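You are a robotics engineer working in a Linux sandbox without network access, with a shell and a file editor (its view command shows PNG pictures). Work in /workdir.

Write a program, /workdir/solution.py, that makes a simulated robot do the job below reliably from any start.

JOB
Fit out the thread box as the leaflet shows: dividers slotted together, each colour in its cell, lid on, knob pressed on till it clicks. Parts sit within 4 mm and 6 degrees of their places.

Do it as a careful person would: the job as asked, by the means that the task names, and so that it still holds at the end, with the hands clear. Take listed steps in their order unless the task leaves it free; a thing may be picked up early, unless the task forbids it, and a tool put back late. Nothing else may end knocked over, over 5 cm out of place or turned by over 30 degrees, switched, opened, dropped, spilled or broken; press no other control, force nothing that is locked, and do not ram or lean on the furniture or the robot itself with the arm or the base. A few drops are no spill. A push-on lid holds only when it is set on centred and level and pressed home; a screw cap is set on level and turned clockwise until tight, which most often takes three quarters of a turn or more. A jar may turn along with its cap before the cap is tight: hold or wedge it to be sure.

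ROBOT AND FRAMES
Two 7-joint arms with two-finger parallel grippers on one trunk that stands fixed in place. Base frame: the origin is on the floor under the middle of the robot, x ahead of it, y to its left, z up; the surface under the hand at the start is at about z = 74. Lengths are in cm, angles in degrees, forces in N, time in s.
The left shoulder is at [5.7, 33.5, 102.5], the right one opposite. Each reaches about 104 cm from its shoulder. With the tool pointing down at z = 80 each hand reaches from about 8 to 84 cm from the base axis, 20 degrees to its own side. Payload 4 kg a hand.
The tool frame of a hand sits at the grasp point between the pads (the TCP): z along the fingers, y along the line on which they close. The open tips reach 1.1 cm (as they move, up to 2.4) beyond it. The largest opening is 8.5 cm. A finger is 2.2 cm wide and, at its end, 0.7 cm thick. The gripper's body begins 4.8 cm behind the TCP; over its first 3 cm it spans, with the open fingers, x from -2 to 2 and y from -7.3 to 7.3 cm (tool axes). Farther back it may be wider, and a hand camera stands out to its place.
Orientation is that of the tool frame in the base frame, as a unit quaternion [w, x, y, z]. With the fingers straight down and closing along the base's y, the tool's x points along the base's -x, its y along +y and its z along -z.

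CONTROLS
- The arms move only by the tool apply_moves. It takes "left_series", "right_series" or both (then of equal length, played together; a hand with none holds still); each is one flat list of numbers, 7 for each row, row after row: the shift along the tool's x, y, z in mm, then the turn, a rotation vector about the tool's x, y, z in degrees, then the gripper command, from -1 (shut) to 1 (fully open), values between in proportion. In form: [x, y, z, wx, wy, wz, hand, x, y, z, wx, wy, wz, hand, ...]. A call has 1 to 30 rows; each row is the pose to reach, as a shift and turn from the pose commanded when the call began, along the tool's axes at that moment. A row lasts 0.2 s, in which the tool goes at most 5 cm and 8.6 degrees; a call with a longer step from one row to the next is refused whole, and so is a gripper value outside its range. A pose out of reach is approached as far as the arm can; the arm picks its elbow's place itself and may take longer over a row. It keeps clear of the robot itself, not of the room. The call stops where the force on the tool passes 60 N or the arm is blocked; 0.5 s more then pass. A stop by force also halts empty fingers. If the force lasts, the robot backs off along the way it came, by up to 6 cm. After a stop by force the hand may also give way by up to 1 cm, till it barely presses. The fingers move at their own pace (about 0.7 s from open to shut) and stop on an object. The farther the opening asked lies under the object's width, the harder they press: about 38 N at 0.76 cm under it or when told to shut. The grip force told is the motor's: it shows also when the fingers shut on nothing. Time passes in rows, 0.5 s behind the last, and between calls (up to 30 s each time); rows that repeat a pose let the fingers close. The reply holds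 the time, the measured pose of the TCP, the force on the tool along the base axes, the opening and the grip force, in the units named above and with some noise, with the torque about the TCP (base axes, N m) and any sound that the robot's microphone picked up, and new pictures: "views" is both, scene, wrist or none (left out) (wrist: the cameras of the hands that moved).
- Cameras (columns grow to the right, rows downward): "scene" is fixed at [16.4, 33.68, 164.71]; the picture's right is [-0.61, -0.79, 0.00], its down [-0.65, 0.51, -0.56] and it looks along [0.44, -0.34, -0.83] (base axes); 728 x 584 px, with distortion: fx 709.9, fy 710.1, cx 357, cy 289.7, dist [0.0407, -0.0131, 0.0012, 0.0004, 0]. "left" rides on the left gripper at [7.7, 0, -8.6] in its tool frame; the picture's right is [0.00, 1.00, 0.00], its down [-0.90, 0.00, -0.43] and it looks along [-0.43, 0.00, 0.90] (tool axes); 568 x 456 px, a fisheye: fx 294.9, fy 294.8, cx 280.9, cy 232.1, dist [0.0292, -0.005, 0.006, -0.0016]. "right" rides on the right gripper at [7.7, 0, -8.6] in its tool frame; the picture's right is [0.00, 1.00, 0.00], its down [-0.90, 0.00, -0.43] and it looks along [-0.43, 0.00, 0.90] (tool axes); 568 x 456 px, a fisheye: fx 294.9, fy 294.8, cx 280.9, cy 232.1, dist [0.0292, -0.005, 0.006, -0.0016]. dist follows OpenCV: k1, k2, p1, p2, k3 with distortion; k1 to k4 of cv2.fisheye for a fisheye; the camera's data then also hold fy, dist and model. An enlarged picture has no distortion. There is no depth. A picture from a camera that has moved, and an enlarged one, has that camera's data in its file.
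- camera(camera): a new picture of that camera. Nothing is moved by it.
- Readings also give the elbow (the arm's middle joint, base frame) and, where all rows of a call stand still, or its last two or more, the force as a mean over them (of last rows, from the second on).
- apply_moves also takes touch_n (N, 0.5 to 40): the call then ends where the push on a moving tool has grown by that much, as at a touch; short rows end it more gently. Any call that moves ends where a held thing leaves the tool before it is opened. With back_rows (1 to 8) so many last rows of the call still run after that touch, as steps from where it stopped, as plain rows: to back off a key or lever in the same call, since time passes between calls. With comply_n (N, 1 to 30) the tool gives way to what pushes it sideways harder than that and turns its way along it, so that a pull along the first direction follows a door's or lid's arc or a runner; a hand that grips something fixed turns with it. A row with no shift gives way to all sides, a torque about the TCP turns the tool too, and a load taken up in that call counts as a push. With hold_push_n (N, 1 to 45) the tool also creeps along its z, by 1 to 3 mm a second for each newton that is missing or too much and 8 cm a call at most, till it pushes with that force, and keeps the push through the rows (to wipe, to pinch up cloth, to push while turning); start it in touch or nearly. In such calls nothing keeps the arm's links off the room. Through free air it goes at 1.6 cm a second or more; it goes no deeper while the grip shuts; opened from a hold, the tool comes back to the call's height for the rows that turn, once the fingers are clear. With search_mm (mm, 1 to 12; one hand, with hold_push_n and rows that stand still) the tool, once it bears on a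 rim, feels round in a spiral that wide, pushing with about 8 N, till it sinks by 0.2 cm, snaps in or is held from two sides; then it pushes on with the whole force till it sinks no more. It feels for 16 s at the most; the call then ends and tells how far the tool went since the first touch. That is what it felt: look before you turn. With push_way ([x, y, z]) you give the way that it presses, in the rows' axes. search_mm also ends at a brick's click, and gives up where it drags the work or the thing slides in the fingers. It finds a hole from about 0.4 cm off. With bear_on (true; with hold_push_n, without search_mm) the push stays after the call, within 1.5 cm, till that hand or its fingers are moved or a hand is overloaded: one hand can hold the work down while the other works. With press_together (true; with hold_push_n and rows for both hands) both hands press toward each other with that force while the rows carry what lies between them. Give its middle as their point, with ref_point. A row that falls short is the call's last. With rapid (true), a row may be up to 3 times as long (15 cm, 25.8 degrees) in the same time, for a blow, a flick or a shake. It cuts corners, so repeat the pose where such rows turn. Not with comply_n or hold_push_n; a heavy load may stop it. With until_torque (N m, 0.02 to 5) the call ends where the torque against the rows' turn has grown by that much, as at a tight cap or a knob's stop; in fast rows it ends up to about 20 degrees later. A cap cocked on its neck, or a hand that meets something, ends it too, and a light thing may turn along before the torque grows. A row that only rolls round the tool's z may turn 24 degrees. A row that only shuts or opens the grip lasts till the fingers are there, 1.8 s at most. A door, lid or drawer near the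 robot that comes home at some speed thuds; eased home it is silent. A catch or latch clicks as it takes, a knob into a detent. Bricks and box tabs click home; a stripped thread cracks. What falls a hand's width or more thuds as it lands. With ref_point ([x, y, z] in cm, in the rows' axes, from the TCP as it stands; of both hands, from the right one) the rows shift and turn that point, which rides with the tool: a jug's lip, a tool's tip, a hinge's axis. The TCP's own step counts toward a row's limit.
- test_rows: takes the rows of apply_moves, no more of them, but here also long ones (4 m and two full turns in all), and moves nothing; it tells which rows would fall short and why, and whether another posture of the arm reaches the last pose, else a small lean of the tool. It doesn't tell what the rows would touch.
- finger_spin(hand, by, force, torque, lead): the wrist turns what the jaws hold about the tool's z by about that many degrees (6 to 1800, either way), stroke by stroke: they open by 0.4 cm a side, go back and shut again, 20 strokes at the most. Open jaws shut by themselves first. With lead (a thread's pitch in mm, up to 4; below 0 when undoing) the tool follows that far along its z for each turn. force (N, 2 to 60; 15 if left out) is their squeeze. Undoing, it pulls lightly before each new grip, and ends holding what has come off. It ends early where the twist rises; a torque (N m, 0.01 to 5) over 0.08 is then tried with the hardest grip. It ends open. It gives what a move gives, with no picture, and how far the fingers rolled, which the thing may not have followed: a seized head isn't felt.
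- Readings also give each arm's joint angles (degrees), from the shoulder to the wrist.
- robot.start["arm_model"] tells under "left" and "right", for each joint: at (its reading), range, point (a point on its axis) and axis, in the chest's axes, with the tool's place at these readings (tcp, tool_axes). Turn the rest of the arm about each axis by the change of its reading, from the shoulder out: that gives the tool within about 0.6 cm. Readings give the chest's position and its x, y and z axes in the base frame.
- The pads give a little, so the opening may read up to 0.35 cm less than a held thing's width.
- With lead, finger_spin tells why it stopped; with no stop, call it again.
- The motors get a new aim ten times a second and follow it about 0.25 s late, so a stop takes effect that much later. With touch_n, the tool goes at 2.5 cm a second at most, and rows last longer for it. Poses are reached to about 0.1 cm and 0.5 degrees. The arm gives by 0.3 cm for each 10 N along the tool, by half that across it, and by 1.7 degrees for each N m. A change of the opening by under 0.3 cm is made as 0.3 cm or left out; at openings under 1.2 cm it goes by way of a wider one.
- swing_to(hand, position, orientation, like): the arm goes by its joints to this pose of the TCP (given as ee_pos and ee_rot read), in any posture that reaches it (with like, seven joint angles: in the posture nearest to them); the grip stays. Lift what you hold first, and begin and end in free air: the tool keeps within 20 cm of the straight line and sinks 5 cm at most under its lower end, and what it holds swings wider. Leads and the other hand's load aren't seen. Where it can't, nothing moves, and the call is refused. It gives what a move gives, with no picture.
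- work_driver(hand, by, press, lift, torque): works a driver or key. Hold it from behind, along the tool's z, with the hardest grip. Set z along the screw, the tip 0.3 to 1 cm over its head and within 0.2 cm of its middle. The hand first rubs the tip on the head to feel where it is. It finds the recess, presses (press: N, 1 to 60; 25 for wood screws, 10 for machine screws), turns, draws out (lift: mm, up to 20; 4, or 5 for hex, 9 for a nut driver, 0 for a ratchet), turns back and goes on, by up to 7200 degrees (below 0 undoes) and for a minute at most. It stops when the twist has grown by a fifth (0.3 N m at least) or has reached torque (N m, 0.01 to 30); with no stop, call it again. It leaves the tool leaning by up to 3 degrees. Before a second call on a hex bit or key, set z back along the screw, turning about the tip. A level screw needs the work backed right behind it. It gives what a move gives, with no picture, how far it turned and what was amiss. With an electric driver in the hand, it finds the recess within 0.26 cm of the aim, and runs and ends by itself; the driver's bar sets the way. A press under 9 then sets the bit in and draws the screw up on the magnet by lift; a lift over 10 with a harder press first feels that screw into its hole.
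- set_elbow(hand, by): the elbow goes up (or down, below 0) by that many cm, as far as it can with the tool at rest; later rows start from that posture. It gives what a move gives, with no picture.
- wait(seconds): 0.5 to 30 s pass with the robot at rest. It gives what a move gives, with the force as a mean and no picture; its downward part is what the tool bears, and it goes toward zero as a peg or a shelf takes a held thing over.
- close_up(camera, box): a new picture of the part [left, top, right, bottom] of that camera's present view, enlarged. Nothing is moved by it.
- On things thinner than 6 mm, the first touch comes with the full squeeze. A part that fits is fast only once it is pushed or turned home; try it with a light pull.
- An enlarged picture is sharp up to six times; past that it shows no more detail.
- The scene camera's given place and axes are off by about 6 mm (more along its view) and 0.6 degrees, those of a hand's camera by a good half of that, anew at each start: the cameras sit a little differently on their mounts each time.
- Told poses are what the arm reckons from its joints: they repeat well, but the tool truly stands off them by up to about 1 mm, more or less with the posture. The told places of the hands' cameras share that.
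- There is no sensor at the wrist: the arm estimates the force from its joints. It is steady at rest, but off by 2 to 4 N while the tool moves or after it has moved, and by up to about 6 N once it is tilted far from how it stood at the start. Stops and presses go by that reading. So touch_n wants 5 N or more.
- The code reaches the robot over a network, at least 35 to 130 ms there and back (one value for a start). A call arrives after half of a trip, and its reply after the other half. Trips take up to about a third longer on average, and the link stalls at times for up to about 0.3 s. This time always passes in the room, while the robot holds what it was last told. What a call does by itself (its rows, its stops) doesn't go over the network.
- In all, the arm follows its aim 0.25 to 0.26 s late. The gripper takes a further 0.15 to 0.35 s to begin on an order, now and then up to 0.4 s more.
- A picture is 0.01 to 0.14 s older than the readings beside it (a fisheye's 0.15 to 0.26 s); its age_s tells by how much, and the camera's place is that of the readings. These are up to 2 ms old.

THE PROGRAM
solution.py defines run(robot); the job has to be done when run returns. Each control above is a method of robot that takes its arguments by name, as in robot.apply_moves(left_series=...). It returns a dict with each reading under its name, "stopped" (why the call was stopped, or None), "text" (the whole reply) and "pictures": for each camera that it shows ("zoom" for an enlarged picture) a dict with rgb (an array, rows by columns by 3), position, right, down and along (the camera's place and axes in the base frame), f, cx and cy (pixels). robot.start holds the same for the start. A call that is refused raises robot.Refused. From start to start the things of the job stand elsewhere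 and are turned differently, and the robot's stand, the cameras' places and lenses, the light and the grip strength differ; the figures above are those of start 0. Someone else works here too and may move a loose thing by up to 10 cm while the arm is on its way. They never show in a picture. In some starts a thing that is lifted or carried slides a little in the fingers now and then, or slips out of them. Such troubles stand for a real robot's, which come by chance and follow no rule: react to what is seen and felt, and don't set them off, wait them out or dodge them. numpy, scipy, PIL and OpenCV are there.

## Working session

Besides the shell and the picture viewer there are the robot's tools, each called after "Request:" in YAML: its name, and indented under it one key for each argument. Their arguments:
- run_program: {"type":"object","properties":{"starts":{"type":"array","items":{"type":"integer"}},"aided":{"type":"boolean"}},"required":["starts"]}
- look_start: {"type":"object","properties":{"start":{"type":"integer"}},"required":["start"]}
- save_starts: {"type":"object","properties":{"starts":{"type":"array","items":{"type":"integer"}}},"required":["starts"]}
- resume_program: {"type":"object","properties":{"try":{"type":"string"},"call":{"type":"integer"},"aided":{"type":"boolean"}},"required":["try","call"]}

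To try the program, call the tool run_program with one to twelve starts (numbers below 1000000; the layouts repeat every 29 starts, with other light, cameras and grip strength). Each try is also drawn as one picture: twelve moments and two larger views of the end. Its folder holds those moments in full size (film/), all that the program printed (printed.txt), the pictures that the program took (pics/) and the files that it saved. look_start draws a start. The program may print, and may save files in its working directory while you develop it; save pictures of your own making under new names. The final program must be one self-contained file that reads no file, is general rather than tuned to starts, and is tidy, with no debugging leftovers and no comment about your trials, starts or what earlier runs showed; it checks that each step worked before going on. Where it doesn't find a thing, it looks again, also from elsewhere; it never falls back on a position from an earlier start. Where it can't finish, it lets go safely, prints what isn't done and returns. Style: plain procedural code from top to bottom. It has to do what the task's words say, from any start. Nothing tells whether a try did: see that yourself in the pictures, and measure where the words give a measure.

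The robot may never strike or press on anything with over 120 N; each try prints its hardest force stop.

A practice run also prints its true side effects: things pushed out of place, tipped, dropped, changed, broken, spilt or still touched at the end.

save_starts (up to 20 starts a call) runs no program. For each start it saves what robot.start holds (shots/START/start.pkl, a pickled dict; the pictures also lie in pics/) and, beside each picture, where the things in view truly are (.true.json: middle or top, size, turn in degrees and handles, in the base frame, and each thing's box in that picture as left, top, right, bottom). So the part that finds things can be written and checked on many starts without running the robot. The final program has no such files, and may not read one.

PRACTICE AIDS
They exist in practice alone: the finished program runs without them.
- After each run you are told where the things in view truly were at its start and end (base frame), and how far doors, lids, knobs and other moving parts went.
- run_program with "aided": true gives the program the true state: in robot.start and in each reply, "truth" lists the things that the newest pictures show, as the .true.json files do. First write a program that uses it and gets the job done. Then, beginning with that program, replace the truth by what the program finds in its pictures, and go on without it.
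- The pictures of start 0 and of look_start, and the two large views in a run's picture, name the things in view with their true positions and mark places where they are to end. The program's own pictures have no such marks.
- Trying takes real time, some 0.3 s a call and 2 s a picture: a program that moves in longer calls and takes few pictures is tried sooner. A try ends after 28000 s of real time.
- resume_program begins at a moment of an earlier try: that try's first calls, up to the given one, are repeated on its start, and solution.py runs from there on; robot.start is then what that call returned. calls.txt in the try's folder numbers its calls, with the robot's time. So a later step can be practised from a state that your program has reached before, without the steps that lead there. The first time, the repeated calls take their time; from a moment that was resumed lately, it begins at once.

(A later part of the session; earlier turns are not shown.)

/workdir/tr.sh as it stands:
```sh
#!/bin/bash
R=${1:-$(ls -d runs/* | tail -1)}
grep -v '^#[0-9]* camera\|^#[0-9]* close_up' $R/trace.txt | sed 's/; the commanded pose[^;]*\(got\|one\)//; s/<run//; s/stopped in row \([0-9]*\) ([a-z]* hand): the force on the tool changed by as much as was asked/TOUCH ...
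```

```bash
cd /workdir && cat src/e_find.py src/dev_log.py; cat w14.py w15.py rs.py sm.sh tv.sh
```

```text
# ---------------------------------------------------------------- telling things by their colour
# A tint is (log red/green, log blue/green, log brightness), taken relative to the wood of the box's floor.

THREAD = {"red": (0.89, 0.17, -0.6), "orange": (0.45, -0.51, -0.3), "yellow": (0.05, -0.92, -0.2),
          "green": (-0.88, -0.31, -0.6), "blue": (-0.71, 0.84, -0.5), "purple": (0.32, 1.07, -0.5),
          "pink": (0.35, 0.5, 0.0), "white": (-0.12, 0.21, 0.2), "black": (-0.16, 0.34, -1.1)}
TINT = {"box": (0.2, -0.3), "lid": (-0.4, 0.46), "knob": (0.22, -0.22), "divider": (-0.1, 0.2)}


def tints(picture, points):
    logs = np.log(sample(picture["rgb"], project(picture, points)) + 4)
    return logs @ [[1, 0, 1 / 3], [-1, -1, 1 / 3], [0, 1, 1 / 3]] - state["wood"][picture["hand"]]


def patch_tint(picture, thing, points, normals, others):
    """The tint of a patch of the thing's surface, as far as it faces the camera; NaN where it doesn't show."""
    points, normals = carry(thing["pose"], points), normals @ thing["pose"][:3, :3].T
    facing = np.sum(unit(eye_of(picture) - points) * normals, 1)
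    points = points[(facing > 0.35) & (facing + normals[:, 2] > 0.4 + 0.9 * (normals[:, 2].max() > 0.5))]
    if len(points):
        points = points[seen(picture, points, solids_of([thing] + [other for other in others if other is not thing]))]
    return np.median(tints(picture, points), 0) if len(points) > 2 else np.full(3, np.nan)


def round_patch(ends, sides):
    """Points and normals on a round thing: rings on its ends as (radius, z), and bands round it as (radius, z)."""
    rings = [(circle(radius, z, 16), Z * np.sign(z)) for radius, z in ends] + [(circle(radius, z, 24), None) for radius, z in sides]
    normals = [np.cross(ring[:, 3:], Z) if normal is None else np.tile(normal, (len(ring), 1)) for ring, normal in rings]
    return np.vstack([ring[:, :3] for ring, _ in rings]), np.vstack(normals)


def tint_of(thing, pictures, others):
    """A thing's tint over all pictures; a reel's brightness is counted against its own wooden rim."""
    if thing["kind"] == "reel":
        patches = [round_patch([(0.8, 2.9), (0.8, -2.9)], [(1.6, z) for z in (-1.5, -0.5, 0.5, 1.5)]),
                   round_patch([(1.58, 2.9), (1.58, -2.9)], [(1.75, 2.73), (1.75, -2.73)])]
    elif thing["kind"] == "knob":
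        patches = [round_patch([(0.8, 1.03), (0.95, -0.12), (0.45, -1.1)], [(1.14, 0.3), (1.14, 0.6)])]
    elif thing["kind"] == "divider":
        faces = grid([-7, -6, -5, -4, -1, 0, 1, 4, 5, 6, 7], [0.2, -0.2], [-0.3, 0.3])
        patches = [(faces, np.sign(faces * Y))]
    else:
        band = oblong(7.9, 7.9, 4.5) if thing["kind"] == "box" else oblong(8.3, 8.3, 6.45)
        patches = [(band[:, :3], np.cross(Z, band[:, 3:]) if thing["kind"] == "box" else np.tile(Z, (len(band), 1)))]
    found = np.array([[patch_tint(picture, thing, *patch, others) for patch in patches] for picture in pictures])
    found = found[:, 0] - found[:, -1] * [0, 0, 1]
    found = found[np.isfinite(found).all(1)]
    return np.median(found, 0) if len(found) else np.full(3, 9.0)


def tint_misfit(name, tint):
    if name in THREAD:
        return np.linalg.norm((tint - THREAD[name]) * [1, 1, 0.35])
    return (3.5 if "divider" in name else 2) * np.linalg.norm(tint[:2] - TINT[kind_of(name)])


def learn_wood(pictures):
    """Take the box's floor as the reference for each camera's colours."""
    box = state["things"]["box"]
    floor = grid(range(-6, 7, 2), range(-6, 7, 2), [2])
    for hand in SIDE:
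        found = np.array([patch_tint(picture, box, floor, np.tile(Z, (len(floor), 1)), []) for picture in pictures if picture["hand"] == hand])
        if np.isfinite(found).any():
            state["wood"][hand] = state["wood"][hand] + np.nanmedian(found, 0)


def label_marks(pictures, box):
    """For each good view of the box's front: how clearly a dark blue plate ends on both sides where the label would."""
    marks = []
    for picture in pictures:
        patches = [grid(side * np.array(xs), [-9.5], [0.7, 1, 1.3]) for side in (1, -1) for xs in ((2.5, 2.8, 3.1), (3.9, 4.2, 4.5))]
        normals = np.tile(-Y, (9, 1))
        found = np.array([patch_tint(picture, box, patch, normals, state["things"].values()) for patch in patches])
        if np.isfinite(found).all():
            marks.append(((found[0::2] - found[1::2]) @ [-1, 1, -0.5]).min())
    return marks


def map_ground(pictures):
    """The height of the ground on a centimetre grid: the green table, or else a board. The wall is where the green ends."""
    xs, ys = (np.arange(a, b) for a, b in zip(*AREA))
    points, votes = grid(xs, ys, [TABLE + BOARD / 2]), 0
    for picture in pictures:
        shown = seen(picture, points, solids_of(state["things"].values()))
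        votes = votes + shown * np.where(tints(picture, points)[:, 0] < -0.25, 1, -0.7)
    covered = (votes <= 0).reshape(len(xs), len(ys)).astype(np.uint8)
    boards = cv2.dilate(cv2.erode(covered, np.ones((7, 7))), np.ones((9, 9)))      # smaller patches are loose things
    state["ground"] = TABLE + BOARD * boards
    state["wall"] = min(ys[np.argmax(covered[6:36].mean(0) < 0.5)] - 0.5, NEAREST_WALL)


def ground_at(points):
    row, column = np.clip(np.rint(points[:, :2] - AREA[0]), 0, np.array(state["ground"].shape) - 1).astype(int).T
    return state["ground"][row, column]


# ---------------------------------------------------------------- finding things

RESTING = np.array([0.5, 0.5, 0.02, 0.1, 0.1, 3])        # play of a thing that rests on a known floor
UPRIGHT = np.array([0.8, 0.8, 0.5, 1.6, 1.6, 3])         # of one that stands at some height
LOOSE = np.array([0.8, 0.8, 0.5, 8, 8, 8])               # of one that may lie anyhow
AREA = (28, -68), (92, 62)
GROUNDS = [TABLE, TABLE + BOARD]
TOPS = {"box": (2, 5.6), "lid": (6.35,)}                 # what things may rest on: the box's floor, its walls, the lid's window
DIVIDERS = ["first lower divider", "second lower divider", "first upper divider", "second upper divider"]
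NAMES = ["box", "lid", *THREAD, *DIVIDERS, "knob"]
CLEAR = {"box": 0.24, "lid": 0.3, "reel": 0.24, "divider": 0.22, "knob": 0.18}     # least evidence for a thing
RESTS = {"box": {0: 0}, "lid": {}, "reel": {0: 2.9, 90: 1.75, 180: 2.9},          # tilt at rest: height over the floor
         "knob": {0: 1.1, 60: 1.1, 90: 1.2, 180: 1.05}, "divider": {0: 1.8, 180: 1.8}}


def kind_of(name):
    return "reel" if name in THREAD else name.split()[-1]


def tipped(yaw, tilt):
    return turn(Z * yaw) @ turn(Y * tilt)


def tilt_of(thing):
    return angle_between(thing["pose"][:3, 2], Z)


def heights(thing):
    return carry(thing["pose"], SHAPES[thing["kind"]]["edges"][:, :3])[:, 2]


def stands(thing):
    tilt = tilt_of(thing)
    return tilt < 8 or (tilt > 172 and thing["kind"] != "knob")


def upward(thing):
    """The way by which fingers come to a thing: from straight above, or along a flat thing's axis that is nearest to that."""
    axes = thing["pose"][:3, :3]
    column = abs(axes[2]).argmax()
    return Z if thing["kind"] in ("reel", "knob") else axes[:, column] * np.sign(axes[2, column])


def lies_flat(thing):
    return thing["kind"] == "divider" and abs(thing["pose"][2, 1]) > abs(thing["pose"][2, 2])


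def ready(thing):
    """Whether a thing lies so that one grip can bring it to its place."""
    return stands(thing) if thing["kind"] in ("reel", "knob") else not lies_flat(thing)


def floors_at(point, margin=0.0):
    """The heights at which things may rest within a margin round this point."""
    near = [thing for name, thing in state["things"].items()
            if name in TOPS and stands(thing) and abs(carry(inverse(thing["pose"]), point)[:2]).max() < 9.5 + margin]
    return GROUNDS + [place(thing)[2] + top for thing in near for top in TOPS[thing["kind"]]]


def tint_votes(kind, pictures, points):
    """For rows of points: near 1 where all pictures show this kind's tint on no known thing, near -1 where they show another."""
    total, count = 0, 0.5
    known = [(pose, half + 0.25, is_drum) for pose, half, is_drum in solids_of(state["things"].values())]
    for picture in pictures:
        tint, shown = tints(picture, points), in_view(picture, points)
        like = shown & (np.linalg.norm(tint[..., :2] - TINT[kind], axis=-1) < 0.15)
        shown[like] = seen(picture, points[like], known)
        total, count = total + shown * (2 * like - 1), count + shown
    return total / count


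def card_poses(pictures, low, high, step=0.6):
    """Rough poses of a divider that lies or leans anyhow: where a plate of its size, and no larger, looks like card."""
    xs, ys = (np.arange(a - 10, b + 10, step) for a, b in zip(low, high))
    votes = np.full((len(xs), len(ys), 30), -1.0)
    for level in range(14):
        votes[..., 8 + level] = tint_votes("divider", pictures, grid(xs, ys, [TABLE + step * level]).reshape(len(xs), -1, 3))
    middles, poses = np.argwhere(votes[16:-16, 16:-16] > 0) + (16, 16, 0), []
    plate = grid(np.linspace(-7, 7, 8), [0], (-1.2, 0, 1.2))
    ring = np.vstack([grid(np.linspace(-6, 6, 5), [0], (-2.8, 2.8)), grid((-8.8, 8.8), [0], (-1, 0, 1))])
    turns = [tipped(yaw, slope) @ turn(X * roll) for yaw, slope, roll in grid(range(0, 180, 8), (-16, 0, 16), range(-60, 91, 30))]
    merits = np.zeros((len(turns), len(middles)), np.float32)
    for (i, R), (spots, weight) in itertools.product(enumerate(turns), ((plate, 1), (ring, -0.7))):
        merits[i] += weight * votes[tuple((middles[:, None] + np.rint(spots @ R.T / step).astype(int)).T)].mean(0)
    for _ in range(3 if len(middles) else 0):
        near = np.linalg.norm(middles - middles[merits.max(0).argmax()], axis=1) * step < 6
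        for i in np.argsort(-merits[:, near].max(1))[:5]:
            middle = (xs[0], ys[0], TABLE - 8 * step) + step * middles[near][merits[i, near].argmax()]
            poses += [frame(middle, turns[i] @ turn(X * flip)) for flip in (0, 180)]
        merits[:, near] = -9
    return poses


def lid_poses(pictures, low, high, step=0.7):
    """Rough poses of a lid that lies askew, from how the points of its colour are spread."""
    xs, ys = (np.arange(a - 10, b + 10, step) for a, b in zip(low, high))
    levels = [grid(xs, ys, [z]).reshape(len(xs), -1, 3) for z in TABLE + np.arange(1, 17, step)]
    points = np.vstack([level[tint_votes("lid", pictures, level) > 0.3] for level in levels])
    if len(points) < 200:
        return []
    points = points[np.linalg.norm(points - np.median(points, 0), axis=1) < 16]
    axis = np.linalg.eigh(np.cov(points.T))[1][:, 0]
    axis *= np.sign(axis[2])
    lean = turn(unit(np.cross(Z, axis)) * angle_between(Z, axis))
    middle = (np.percentile(points @ lean, 3, 0) + np.percentile(points @ lean, 97, 0)) / 2
    return [frame(lean @ middle - 3.2 * axis, lean @ turn(Z * yaw)) for yaw in range(0, 90, 10)]


def guesses(kind, lying, pictures, low, high, floor):
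    """Rough poses in which a thing of this kind may stand, or lie, on a floor of that height within the bounds."""
    def peaks(z, outline, yaws, number, **options):
        found = scan(pictures, low, high, floor + z, outline, yaws, **options)
        solids = bulk_of(state["things"].values())
        return [peak for peak in found[:80] if not solids or distance_to(solids, np.array([[*peak[:2], floor + z - 0.3]]))[0] > 0.6][:number]

    if kind in ("box", "lid"):
        z, inner, outer = (5.6, 7.9, 8.3) if kind == "box" else (6.4, 7.6, 9)
        rim = np.vstack([oblong(inner, inner, 0, 0.3), oblong(outer, outer, 0, 0.3)])
        return [frame((x, y, floor), tipped(yaw + quarter, 0)) for x, y, yaw in peaks(z, rim, range(0, 90, 2), 2, step=0.25)
                for quarter in ((0, 90) if kind == "box" else (0,))]
    if kind == "divider":
        beyond = line((8.2, 0.2, 0), (10.5, 0.2, 0), 0.15)[:, [0, 1, 2, 4, 3, 5]]      # crosswise: the strip must end
        strip = np.vstack([oblong(7.8, 0.2, 0, 0.15), mirrored(np.vstack([beyond, line((7.8, 0, 0), (7.8, 0.2, 0), 0.04)]), X, Y)])
        return [frame((x, y, floor + 3.6), turn(Z * yaw) @ turn(X * lean)) @ frame(-1.8 * Z, turn(Y * flip))
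                for x, y, yaw in peaks(3.6, strip, np.arange(0, 180, 1.5), 14)
                for flip in (0, 180) for lean in ((-18, 18) if lying else (0,))]
    if kind == "reel" and lying:
        return [frame((x, y, floor + z), tipped(yaw, tilt))
                for x, y, yaw in peaks(2, oblong(2.7, 1.7, 0, 0.2), range(0, 180, 10), 8, step=0.2, blur=1.3)
                for z, tilt in ((1.75, 90), (3.2, 45), (3.2, 135))]
    if kind == "reel":
        end = np.vstack([circle(1.42, 0, 48), circle(1.75, 0, 24)])
        return [frame((x, y, floor + 2.9)) for x, y, _ in peaks(5.8, end, [0], 11, step=0.12)]
    attitudes = [(0, 0)] + lying * ([(0, 180)] + [(yaw, tilt) for yaw in range(0, 360, 45) for tilt in (60, 90)])
    return [frame((x, y, floor + 1.1), tipped(*attitude))
            for x, y, _ in peaks(1.4, circle(1.22, 0, 40), [0], 3 if lying else 6, step=0.12) for attitude in attitudes]


def settle(thing):
    """Where a thing nearly rests on one of the floors, put it exactly so and narrow its play."""
    tilt, axis, small = tilt_of(thing), thing["pose"][:3, 2], thing["kind"] == "knob"
    if thing["kind"] == "lid" and tilt < 4:
        thing["play"] = UPRIGHT
    for (rest, height), floor in itertools.product(RESTS[thing["kind"]].items(), floors_at(place(thing))):
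        if abs(tilt - rest) < (14 if small else 5) and (-0.9 if floor == TABLE else -0.3) < place(thing)[2] - height - floor < 0.3:
            upright = turn(unit(np.cross(Z, axis)) * (rest - tilt)) @ thing["pose"][:3, :3]
            thing.update(pose=frame((*place(thing)[:2], floor + height), upright), play=RESTING)
            return


def candidates(kind, lying, pictures, low, high, floors, hints):
    """Things of this kind that the pictures show besides the known ones."""
    known = list(state["things"].values())
    poses = [pose for floor in floors for pose in guesses(kind, lying, pictures, low, high, floor)]
    if lying and kind in ("divider", "lid"):
        poses += (card_poses if kind == "divider" else lid_poses)(pictures, low, high)
    searches = (2.5, 2, 1.5) * (kind == "lid") + (1, 0.5, 0.3, 0, 0) if lying else (0.6, 0.3, 0)
    for pose in poses + list(hints):
        thing = dict(kind=kind, pose=pose, play=LOOSE if lying else UPRIGHT if kind == "lid" else RESTING)
        fit([thing], pictures, known, searches)
        settle(thing)
        fit([thing], pictures, known, searches=(0,))
        thing["evidence"] = evidence(thing, pictures, known)
        doubt = 0.06 * (kind == "divider" and lying) + 0.1 * (kind == "knob" and thing["play"] is LOOSE)
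        if thing["evidence"] > CLEAR[kind] + doubt and heights(thing).min() > TABLE - 0.3:
            yield thing


def overlap(thing, others):
    """Whether the thing's core lies in one of the others."""
    cores = {"reel": np.outer((-1.5, 0, 1.5), Z), "divider": np.outer((-6, 0, 6), X), "knob": [0.3 * Z]}
    core = carry(thing["pose"], cores.get(thing["kind"], [(8.1, 0, 4)]))
    return bool(others) and distance_to(bulk_of(others), core).min() < (0.4 if stands(thing) else 0.1)


def misfit(name, thing, pictures):
    """How badly a found thing suits the name, by its colour and by which way up a divider stands."""
    if "tint" not in thing:
        thing["tint"] = tint_of(thing, pictures, state["things"].values())
    wrong_way_up = "divider" in name and ready(thing) and (tilt_of(thing) < 90) != ("lower" in name)
    return tint_misfit(name, thing["tint"]) + wrong_way_up


def search(names, pictures, low, high, floors, rounds=([False], [True]), hints=()):
    """Look for the named things that are not known yet and note those that are found; each round says whether they lie."""
    things = state["things"]
    for kind, attitudes in itertools.product(dict.fromkeys(map(kind_of, names)), rounds):
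        wanted, found = [name for name in names if name not in things and kind_of(name) == kind], []
        pool = [thing for lying in attitudes if wanted and not (lying and kind == "box")
                for thing in candidates(kind, lying, pictures, low, high, floors[:1] if kind == "box" else floors, hints)]
        for thing in sorted(pool, key=lambda thing: -thing["evidence"]):
            if not overlap(thing, found + list(things.values())) and min(misfit(name, thing, pictures) for name in wanted) < 0.5:
                found.append(thing)
        if not found:
            continue
        costs = np.array([[min(misfit(name, thing, pictures), 1) - 2 * thing["evidence"] for thing in found] for name in wanted])
        for row, column in zip(*linear_sum_assignment(costs)):
            if misfit(wanted[row], found[column], pictures) < 0.5:
                things[wanted[row]] = found[column]
                state["first_seen"].setdefault(wanted[row], found[column]["pose"])


def calibrate(pictures):
    """Learn from the box, the lid and the reels how the cameras sit on their mounts and how they show colours."""
    things = state["things"]
    boxes = [dict(kind="box", pose=pose, play=RESTING) for pose in guesses("box", False, pictures, *AREA, TABLE)[::2]]
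    if boxes:
        fit([min(boxes, key=lambda box: misfit("box", box, pictures) > 0.6)], pictures, searches=(0.9, 0.5, 0.3, 0), free=SIDE)
    search(["box"], pictures, *AREA, GROUNDS)
    if "box" not in things:
        return
    learn_wood(pictures)
    search(["lid", *THREAD], pictures, *AREA, GROUNDS)
    for name in THREAD.keys() & things.keys():
        things[name]["play"] = UPRIGHT if stands(things[name]) else LOOSE
    for _ in range(2):
        fit(list(things.values()), pictures, searches=(0.4, 0.2, 0, 0), free=SIDE)
        for thing in things.values():
            settle(thing)
    state["mount"].update({picture["hand"]: inverse(picture["told"]) @ picture["camera"] for picture in pictures})

import sys as _sys, pickle as _pickle, time as _time, traceback as _tb
np.set_printoptions(precision=2,suppress=True,linewidth=250)
_log=open('trace.txt','w'); _call=call; _n=[0]; _truth={}; _rec=[]
def note(*a): print(*a,file=_log,flush=True)
def call(name,**kw):
    r=_call(name,**kw); _n[0]+=1
    if name in('camera','close_up'):
        if r.get('truth') is not None: _truth[kw['camera']]=(_n[0],r['truth'])
        return r
    hand=kw.get('hand') or ('left' if 'left_series' in kw else 'right' if 'right_series' in kw else state.get('_h','left')); state['_h']=hand
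    T=tool(hand); f=_sys._getframe(1); st=[]
    while f and len(st)<6:
        if f.f_code.co_name not in('send','move','w','<module>','run','next_step','_run_code','_run_module_as_main'): st.append(f.f_code.co_name)
        f=f.f_back
    o={k:v for k,v in kw.items() if k not in('left_series','right_series','position','orientation','like','hand','push_way')}
    note(f"#{_n[0]} t{r['time_s']:.0f} {'<'.join(st[:2])} {hand[0]} n{len(kw.get(hand+'_series',[]))//7} {o or ''} p{r[hand+'_ee_pos']} y{heading(np.cross(Z,T[:3,1])):.0f}p{np.degrees(np.arcsin(T[2,0])):.0f}r{np.degrees(np.arcsin(T[2,1])):.0f} F{r[hand+'_ft_force']} g{gap(hand)}/{r[hand+'_grasp_force']:.0f} q{[round(v) for v in r[hand+'_joint angles']]} e{r[hand+'_elbow'][1]:.0f}"+(f" d{10*(T[:3,3]-state['_goal'][:3,3]).round(2)}{turn_vector(T[:3,:3]@state['_goal'][:3,:3].T).round(1)}" if name=='apply_moves' else ''), r['stopped'] or '', ' '.join(l for l in r['text'].split('\n') if l and not l.startswith(('time_s','left','right','chest','stopped'))))
    return r
_send=send
_cfg=eval(open('/workdir/inject.txt').read()); _drop={}
def send(hand,poses,**o):
    state['_goal']=poses[-1]; L=state['load']
    if L and L['hand']==hand and L['name'] in _drop and not o:
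        k=_drop[L['name']]; _drop[L['name']]-=len(poses)
        if k<len(poses):
            del _drop[L['name']]; poses=(poses+[poses[-1]]*4)[:min(k+4,30)]; S=inverse(tool(hand)); rows=[]
            for i,T in enumerate(poses):
                s=S@T; rows+=[*(10*s[:3,3]),*turn_vector(s[:3,:3]),(gap(hand)+.9)/4.25-1 if i>=k else state['opening'][hand]/4.25-1]
            note('INJECT',L['name']); call('apply_moves',**{hand+'_series':[float(v) for v in rows]}); return _send(hand,[tool(hand)]*4)
    return _send(hand,poses,**o)
_nd=not_done
def not_done(): return _nd() if any(n in _cfg.get('only',ORDER) for n in _nd()) or _sys._getframe(1).f_code.co_name not in('work','finish') else []
MOST_SETBACKS=_cfg.get('setbacks',MOST_SETBACKS)
def _cmp(name,t):
    k=t['kind']; c=carry(t['pose'],(0,0,{'box':2.8,'lid':3.6}.get(k,0)))
    s=f"{name} {c} y{heading(t['pose'][:3,0]):.1f} t{tilt_of(t):.1f}"
    C=[(n,v) for n,tr in _truth.values() for v in tr if (name+' reel'==v['name'] if k=='reel' else k in v['name'] and not(k=='lid' and 'knob' in v['name']))]
    if C:
        C=[x for x in C if x[0]>=_n[0]-1] or C
        n,v=min(C,key=lambda x:np.linalg.norm(c-x[1]['centre'])+(1e-3*(_n[0]-x[0])))
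        s+=f" | err{c-v['centre']} y{v['yaw']} t{v['tilt']}"+(' OLD' if n<_n[0]-1 else '')
    return s
_photo=photo
def photo(hand,target=None,span=15):
    p=_photo(hand,target,span); p['n']=_n[0]; key=hand if p['bend'] is not None else 'zoom'
    _rec.append(dict(n=_n[0],hand=hand,reply={k:v for k,v in state['reply'].items() if k not in('pictures','text')},data={k:v for k,v in state['reply']['pictures'][key].items() if k!='rgb'},
       state=_pickle.dumps({k:v for k,v in state.items() if k not in('robot','reply','ground')})))
    return p
_refit=refit
def refit(name,pictures,play=None,free=()):
    t=state['things'][name]; b=t['pose']; ok=_refit(name,pictures,play,free)
    if len(pictures)<5 or not ok: note('   refit',[p['n'] for p in pictures][:3],'OK' if ok else 'FAILED',f"ev{evidence(t,pictures,state['things'].values()):.2f} moved{np.linalg.norm(t['pose'][:3,3]-b[:3,3]):.2f}",_cmp(name,t))
    return ok
_rh=refit_hold
def refit_hold(pictures):
    L=state['load']; b=L['hold']; pre=_cmp(L['name'],L['thing']); e0=evidence(L['thing'],pictures,state['things'].values()); r=_rh(pictures)
    note('   hold',[p['n'] for p in pictures],f"ev{e0:.2f}>{evidence(L['thing'],pictures,state['things'].values()):.2f} d{L['hold'][:3,3]-b[:3,3]}{turn_vector(L['hold'][:3,:3]@b[:3,:3].T)} before",pre.split('|')[-1],'after',_cmp(L['name'],L['thing']))
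    return r
_cf=confirm
def confirm(name,pictures):
    ok=_cf(name,pictures); t=state['things'][name]
    note('   confirm',ok,in_place(name),f"ev{evidence(t,pictures,state['things'].values()):.2f}",_cmp(name,t)); return ok
_ts=take_stock
def take_stock(*a):
    _ts(*a); note('STOCK',[n for n in NAMES if n not in state['things']],'missing; wall',state['wall'])
    for n,t in state['things'].items(): (_n[0]<60 or not stands(t)) and note('    ',_cmp(n,t),f"ev{t['evidence']:.2f}")
_mp=make_plan
def make_plan(name,aside=False):
    p=_mp(name,aside); note(f"PLAN {name} {p['hand']} cost {p['cost']:.1f} final {p['final']} from",_cmp(name,p['thing'])) if p else note('PLAN none',name); return p
_in=inspect
def inspect(name):
    n0=_n[0]
    try: _in(name)
    finally: t=state['things'].get(name); note(f'INSPECT {n0}',*([_cmp(name,t),f"ev{t['evidence']:.2f}"] if t else [name,'none']))
_lm=label_marks
def label_marks(*a):
    r=_lm(*a); note('   label',np.array(r)); return r
_S=Setback.__init__
def _si(self,*a): _S(self,*a); note('SETBACK',*a)
Setback.__init__=_si
_ns=next_step; _steps={}
def next_step():
    _steps[_n[0]]=_pickle.dumps({k:v for k,v in state.items() if k not in('robot','reply')}); note('STEP at',_n[0]); _ns()
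_run=run
def run(robot):
    t0=_time.time(); rng=np.random.default_rng(int(abs(sum(robot.start['left_ee_pos']))*1000)+_cfg.get('seed',0))
    _drop.update({n:int(rng.integers(*_cfg['rows'])) for n in _cfg.get('drop',[]) if rng.random()<_cfg.get('p',1)})
    try:
        if robot.start['time_s']>1:
            robot.start.setdefault('arm_model',_pickle.load(open('/workdir/shots/3/start.pkl','rb'))['arm_model']); n,s=_pickle.load(open('/workdir/resume.pkl','rb')); _n[0]=n; state.update(_pickle.loads(s),robot=robot,reply=robot.start); exec(_cfg.get('pre','')); work(False); finish()
        else: _run(robot)
    except Exception: note(_tb.format_exc()); print(_tb.format_exc()[-600:])
    note('END',round(_time.time()-t0),'s',round(_time.process_time()),'cpu'); _pickle.dump(dict(rec=_rec,steps=_steps,ground=state.get('ground')),open('rec.pkl','wb'))
from vt import *
g=load(*ALL); globals().update(g); np.set_printoptions(precision=2,suppress=True,linewidth=200)
class Rb: start=pickle.load(open('shots/27/start.pkl','rb'))
def restore(run,n):
    R=rec_of(run); r=[r for r in R['rec'] if r['n']>=n][0]; state.update(pickle.loads(r['state']),reply=r['reply'],ground=R['ground'],robot=Rb)
if __name__=='__main__':
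    restore('023_start172',696); t=state['things']['knob']; print(t['pose'],state['wall'])
    for n,u in state['things'].items(): print(n,place(u),round(tilt_of(u)),end='; ')
    print()
    i,j=np.rint(place(t)[:2]-AREA[0]).astype(int); print((state['ground'][i-20:i+8,j-14:j+25]>TABLE).astype(int))
    hand='right'; width,grips=grips_of(t); cost=pose_costs(hand,t,width)
    G=[(e+cost(T,o),T,p,o,reach_cost(hand,T)) for T,p,o,e in grips]; print(len(G),sum(np.isfinite(x[0]) for x in G),sum(np.isfinite(x[4]) for x in G))
    for c,T,p,o,r in sorted(G,key=lambda x:x[0])[:10]: print(round(c,1),T[:3,3],heading(T[:3,0]),np.degrees(np.arcsin(T[2,0])),r)
    for goals in next_places('knob',hand,False):
        print(len(goals),{tuple(q[:3,3].round(1)) for q in goals}); print(plan_carry(hand,t,goals)['cost'])
def step(run,n):
    R=rec_of(run); k=max(k for k in R['steps'] if k<=n); r=[r for r in R['rec'] if r['n']<=k][-1]; state.update(pickle.loads(R['steps'][k]),reply=dict(r['reply']),robot=Rb)
    for h in SIDE:
        x,y,z,w=Rotation.from_matrix(parking(h)[:3,:3]).as_quat(); state['reply'].update({h+'_ee_pos':parking(h)[:3,3],h+'_ee_rot':(w,x,y,z)})
from w14 import *
run='031_start178'; n=int([l for l in open(f'runs/{run}/trace.txt') if l.startswith('INSPECT') and 'white' in l][0].split()[1])
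P=at(g,run,*[r['n'] for r in rec_of(run)['rec'] if n<r['n']<n+9]); step(run,n); t=state['things']['white']; print(t['pose'])
cv2.imwrite('view/a.png',np.hstack([crop(g,p,[t],place(t),9,450,draw=0) for p in P[:3]]))
for w,grips in grips_of(t).items():
  out=[]
  for T,p,o,c in grips:
    Q=carry(T,np.vstack([hand_points(round(o,1)),hand_points(w)]))
    D={n:round(distance_to(solids_of([u]),Q).min(),2) for n,u in state['things'].items() if u is not t}
    out.append((min(D.values()),T[:3,3],round(heading(T[:3,0])),round(np.degrees(np.arcsin(T[2,0]))),round(reach_cost('left',T,True),1),round(reach_cost('right',T,True),1),{k:v for k,v in D.items() if v<.5}))
  for o in sorted(out,key=lambda o:-o[0])[:5]: print(w,*o)
import sys,pickle
from vt import *
g=load(*ALL); globals().update(g)
R=pickle.load(open(f'runs/{sys.argv[1]}/rec.pkl','rb')); n=max(k for k in R['steps'] if k<=int(sys.argv[2]))
s=pickle.loads(R['steps'][n]); T=pickle.loads(R['steps'][min(R['steps'])])['things']
s.setdefault('rails',[x for d in DIVIDERS for x in placed([RAILS],frame(place(T[d]),turn(Z*heading(T[d]['pose'][:3,0]))))])
s.setdefault('first_seen',{k:t['pose'] for k,t in T.items()})
pickle.dump((n,pickle.dumps(s)),open('resume.pkl','wb')); print(n)
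#!/bin/bash
for r in runs/$1_start*; do echo == $r; grep -E '^(INJECT|INSPECT|PLAN|SETBACK|Traceback|[A-Za-z]*Error|END|     [a-z].* err)' $r/trace.txt | sed -n '/INJECT\|slipped\|Error\|END/,$p' | grep -v '^PLAN.*final True.* t\(0.0\|180.0\) ' | awk '/^INJECT/{i=1;print;next} /slipped/&&i{i=0;next} {print}' | sed -E 's/ divider//g; s/; wall.*//; s/ from [a-z ]*/ /; s/ +/ /g' | grep -v "^ [a-z]* .* t90.0 .*t90 ev0.[23]" | cut -c1-150 | awk '!s[substr($0,1,24)]++ || /INJECT|SETB|PLAN/' | head -${2:-20}; done
#!/bin/bash
./tr.sh $1 | grep -v 'travel<survey\|travel<park\|travel<look_from\|steer\|travel<watch\|open_wide\|rise<travel' | sed -E 's/ q\[[^]]*\] e-?[0-9]*//; s/ d\[[^]]*\]\[[^]]*\]//; s/ divider//g; s/ +/ /g' | cut -c1-190
```

```bash
cd /workdir && cp -r src src_v7 && ./tr.sh runs/031_start189 | awk '/^#1(2[5-9]|[3-5][0-9]|6[0-5]) /||/SETBACK.*row/' | cut -c1-230
```

```text
#125 t348 travel<close_in l n9  p[59.77, 2.85, 86.59] y-27p-14r-18 F[1.8, -0.3, -0.8] g4.45/0 q[39, 68, 14, 28, 3, 102, -8] e9 d[ 0.9  0.6 -0.1][ 0.2 -0.1  0.1]  
#127 t350 lower<close_in l n8 {'touch_n': 8} p[60.01, 1.81, 84.09] y-27p-14r-18 F[0.3, 0.8, 0.8] g4.45/0 q[39, 72, 14, 23, 2, 102, -8] e8 d[ 0.  -0.3 -0.5][-0.1  0.1  0.1]  
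#129 t351 lower<take l n1 {'touch_n': 8} p[59.93, 1.97, 84.0] y-27p-14r-18 F[1.3, -0.4, 0.8] g4.45/0 q[39, 72, 14, 25, 2, 102, -8] e8 d[-0.6 -0.4  0.3][0.2 0.2 0. ]  
#130 t353 lower<take l n8 {'touch_n': 8} p[59.77, 2.98, 81.75] y-27p-14r-17 F[-0.3, 2.6, 0.0] g4.45/0 q[39, 70, 14, 33, 2, 95, -8] e8 d[0.2 0.4 0.8][-0.3 -0.1  0. ]  
#131 t355 set_opening<take l n4  p[59.79, 2.97, 81.72] y-27p-14r-17 F[0.3, 2.0, 0.4] g3.47/9 q[39, 70, 13, 32, 2, 95, -8] e8 d[ 0.2 -0.1 -0.3][0. 0. 0.]  
#132 t357 rise<take l n6  p[59.79, 2.97, 88.15] y-27p-14r-17 F[0.7, -0.3, 0.1] g3.47/9 q[39, 67, 14, 26, 3, 103, -7] e9 d[ 0.   0.  -0.1][-0. -0.  0.]  
#133 t363 travel<hand_over r n26  p[43.94, -30.97, 102.02] y-0p0r0 F[0.6, -0.8, 2.4] g8.51/0 q[-18, 13, -26, 98, 6, 70, -10] e-36 d[-0.6  0.3  0.2][-0.1 -0.1 -0.2]  
#134 t365 set_opening<hand_over r n4  p[43.93, -30.96, 102.0] y-0p0r0 F[0.7, -0.9, 2.6] g3.01/0 q[-18, 13, -26, 98, 6, 70, -10] e-36 d[-0.1  0.1 -0.2][0. 0. 0.]  
#135 t368 travel<hand_over l n14  p[43.4, 5.77, 91.97] y-20p0r51 F[1.3, 0.3, 2.2] g3.47/8 q[-5, 39, -16, 102, -46, 62, 42] e36 d[-0.3 -0.   0.3][ 0.1 -0.2  0.1]  
#136 t374 travel<hand_over r n22  p[43.12, -19.07, 96.84] y93p32r17 F[-2.3, -2.0, 1.3] g3.01/0 q[-55, 23, -62, 122, -25, 34, 116] e-47 d[-0.2 -0.2  0.7][-0.1 -0.3 -0.2]  
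#137 t375 swing<steer_elbow r n0  p[43.15, -19.11, 96.85] y93p32r17 F[-2.4, -1.2, -0.3] g3.01/0 q[-47, 18, -50, 122, -35, 38, 126] e-43  
#138 t376 travel<hand_over r n3  p[42.99, -17.84, 96.3] y101p30r24 F[-0.4, -2.1, 2.6] g3.01/0 q[-51, 22, -56, 125, -38, 32, 139] e-46 d[-0.5  0.3 -0. ][-0.2 -0.1 -0.1]  
#139 t378 swing<steer_elbow r n0  p[43.01, -17.86, 96.31] y101p30r24 F[-2.7, -1.3, 1.3] g3.01/0 q[-46, 19, -47, 125, -44, 36, 145] e-43  
#140 t378 travel<hand_over r n1  p[42.97, -17.46, 96.17] y104p29r27 F[-2.3, -1.2, 2.1] g3.01/0 q[-47, 21, -50, 126, -46, 34, 151] e-44 d[ 0.  -0.1  0.5][ 0.1 -0.3 -0. ]  
#141 t381 swing<steer_elbow r n0  p[42.91, -17.44, 96.17] y104p30r27 F[-1.8, -3.4, -0.7] g3.01/0 q[-23, 15, -18, 127, -58, 44, 163] e-38  
#142 t383 swing<steer_elbow r n0  p[42.97, -17.49, 96.18] y104p29r27 F[-2.7, -0.1, -0.4] g3.01/0 q[4, 14, 15, 128, -64, 52, 169] e-33  
#143 t385 swing<steer_elbow r n0  p[42.99, -17.4, 96.14] y104p30r27 F[-2.7, -1.7, 0.1] g3.01/0 q[35, 18, 52, 128, -68, 63, 174] e-26  
#144 t386 swing<steer_elbow r n0  p[42.98, -17.41, 96.14] y104p29r27 F[-2.6, -1.6, 0.2] g3.01/0 q[34, 18, 52, 128, -68, 63, 174] e-26  
#145 t404 swing<steer_elbow r n0  p[42.94, -17.48, 96.2] y104p29r27 F[-1.7, -1.6, 1.0] g3.01/0 q[52, 42, 93, 129, -76, 97, -175] e-11  
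#146 t408 travel<hand_over r n13  p[42.69, -11.64, 93.51] y160p-0r60 F[-1.1, -2.0, 1.0] g3.01/0 q[36, 44, 66, 139, -92, 99, -109] e-16 d[ 0.4  0.2 -0.1][0.1 0.  0.2]  
#149 t410 hand_over<work r n7  p[46.02, -2.51, 94.26] y160p-0r61 F[-2.4, -1.1, -0.6] g3.01/0 q[52, 44, 62, 133, -108, 90, -123] e-10 d[ 0.1 -0.   0.1][-0.2  0.2 -0.2]  
#150 t413 hand_over<work r n12 {'touch_n': 8} p[47.2, 0.76, 92.31] y160p-0r61 F[-3.1, -1.6, 0.9] g3.01/0 q[55, 48, 59, 131, -115, 89, -124] e-8 d[-0.3 -0.2 -0.2][ 0.  -0.2 -0.2]  
#151 t415 set_opening<hand_over r n4  p[47.19, 0.77, 92.31] y160p-0r62 F[-3.1, -1.8, 0.7] g0.4/30 q[55, 48, 59, 131, -115, 89, -124] e-8 d[-0.1  0.1  0. ][ 0.1 -0.2  0. ]  
#152 t417 set_opening<hand_over l n4  p[43.44, 5.78, 91.95] y-20p0r51 F[0.4, -2.3, 2.1] g5.57/0 q[-5, 39, -16, 102, -46, 62, 42] e36 d[0. 0. 0.][0. 0. 0.]  
#153 t419 hand_over<work l n8  p[46.59, 14.57, 99.5] y-20p0r51 F[2.0, -1.2, 0.9] g5.57/0 q[-13, 35, -13, 92, -40, 80, 38] e39 d[-0.1  0.4 -0.3][-0.1  0.1  0.1]  
#154 t421 set_opening<open_wide l n4  p[46.59, 14.55, 99.51] y-20p0r51 F[1.9, -1.2, 0.9] g8.51/0 q[-13, 35, -13, 92, -40, 80, 38] e39 d[ 0.  -0.2  0.1][0. 0. 0.]  
#155 t427 travel<watch_box l n30  p[49.98, 19.34, 100.33] y120p-30r0 F[0.2, 1.5, 0.9] g8.51/0 q[12, 13, 14, 109, -40, 50, -94] e32 d[ 0.6 -0.1 -0.7][ 0.  -0.3 -0.1]  
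#156 t428 travel<watch_box l n2  p[49.9, 19.38, 100.46] y120p-30r-0 F[1.1, 0.7, 1.4] g8.51/0 q[12, 13, 14, 109, -39, 51, -95] e32 d[-0.2  0.3  0.6][-0.2  0.1 -0.2]  
#157 t430 swing<steer_elbow r n0  p[47.15, 0.77, 92.33] y160p-0r62 F[-0.9, -1.1, 0.1] g0.4/30 q[41, 38, 37, 130, -114, 73, -117] e-16  
#158 t432 swing<steer_elbow r n0  p[47.23, 0.78, 92.3] y161p-1r62 F[-1.5, -1.1, -0.3] g0.4/30 q[28, 35, 18, 130, -115, 62, -111] e-22  
#159 t434 swing<steer_elbow r n0  p[47.26, 0.83, 92.31] y160p-0r61 F[-1.5, -1.4, -0.8] g0.4/30 q[8, 35, -9, 129, -117, 48, -104] e-30  
#160 t436 travel<put r n7  p[49.53, 0.24, 91.59] y125p18r47 F[-3.5, -0.3, 2.5] g0.4/30 q[6, 33, -14, 121, -104, 34, -143] e-31 d[-0.9 -0.1  0.3][ 0.  -0.6  0.2]  
#161 t438 swing<steer_elbow r n0  p[49.54, 0.21, 91.52] y125p18r47 F[-2.0, 0.1, 0.0] g0.4/30 q[-8, 37, -34, 121, -107, 22, -136] e-37  
#162 t438 travel<put r n1  p[49.84, 0.17, 91.55] y121p20r45 F[-4.0, -0.1, 0.2] g0.4/30 q[-10, 38, -37, 119, -103, 19, -143] e-38 d[-0.2 -0.   0.6][0.2 0.2 0.2]  
#163 t441 travel<put r n2  p[49.8, 0.23, 97.54] y121p20r45 F[-2.3, -1.6, 0.7] g0.4/30 q[-10, 29, -36, 116, -79, 22, -173] e-37 d[-0.4  0.6 -0.1][-0.  0.  0.]  
#164 t443 travel<put r n30  p[50.3, 0.06, 97.28] y115p23r42 F[-2.9, 0.0, 1.7] g0.4/30 q[22, 24, 8, 117, -88, 41, -176] e-27 d[-128.    26.8   94.8][  3.2 -64.1 112.9]  
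#165 t444 swing<steer_elbow r n0  p[50.3, 0.04, 97.28] y115p23r42 F[-1.8, -0.6, 1.5] g0.4/30 q[20, 24, 5, 117, -88, 39, -176] e-28  
```

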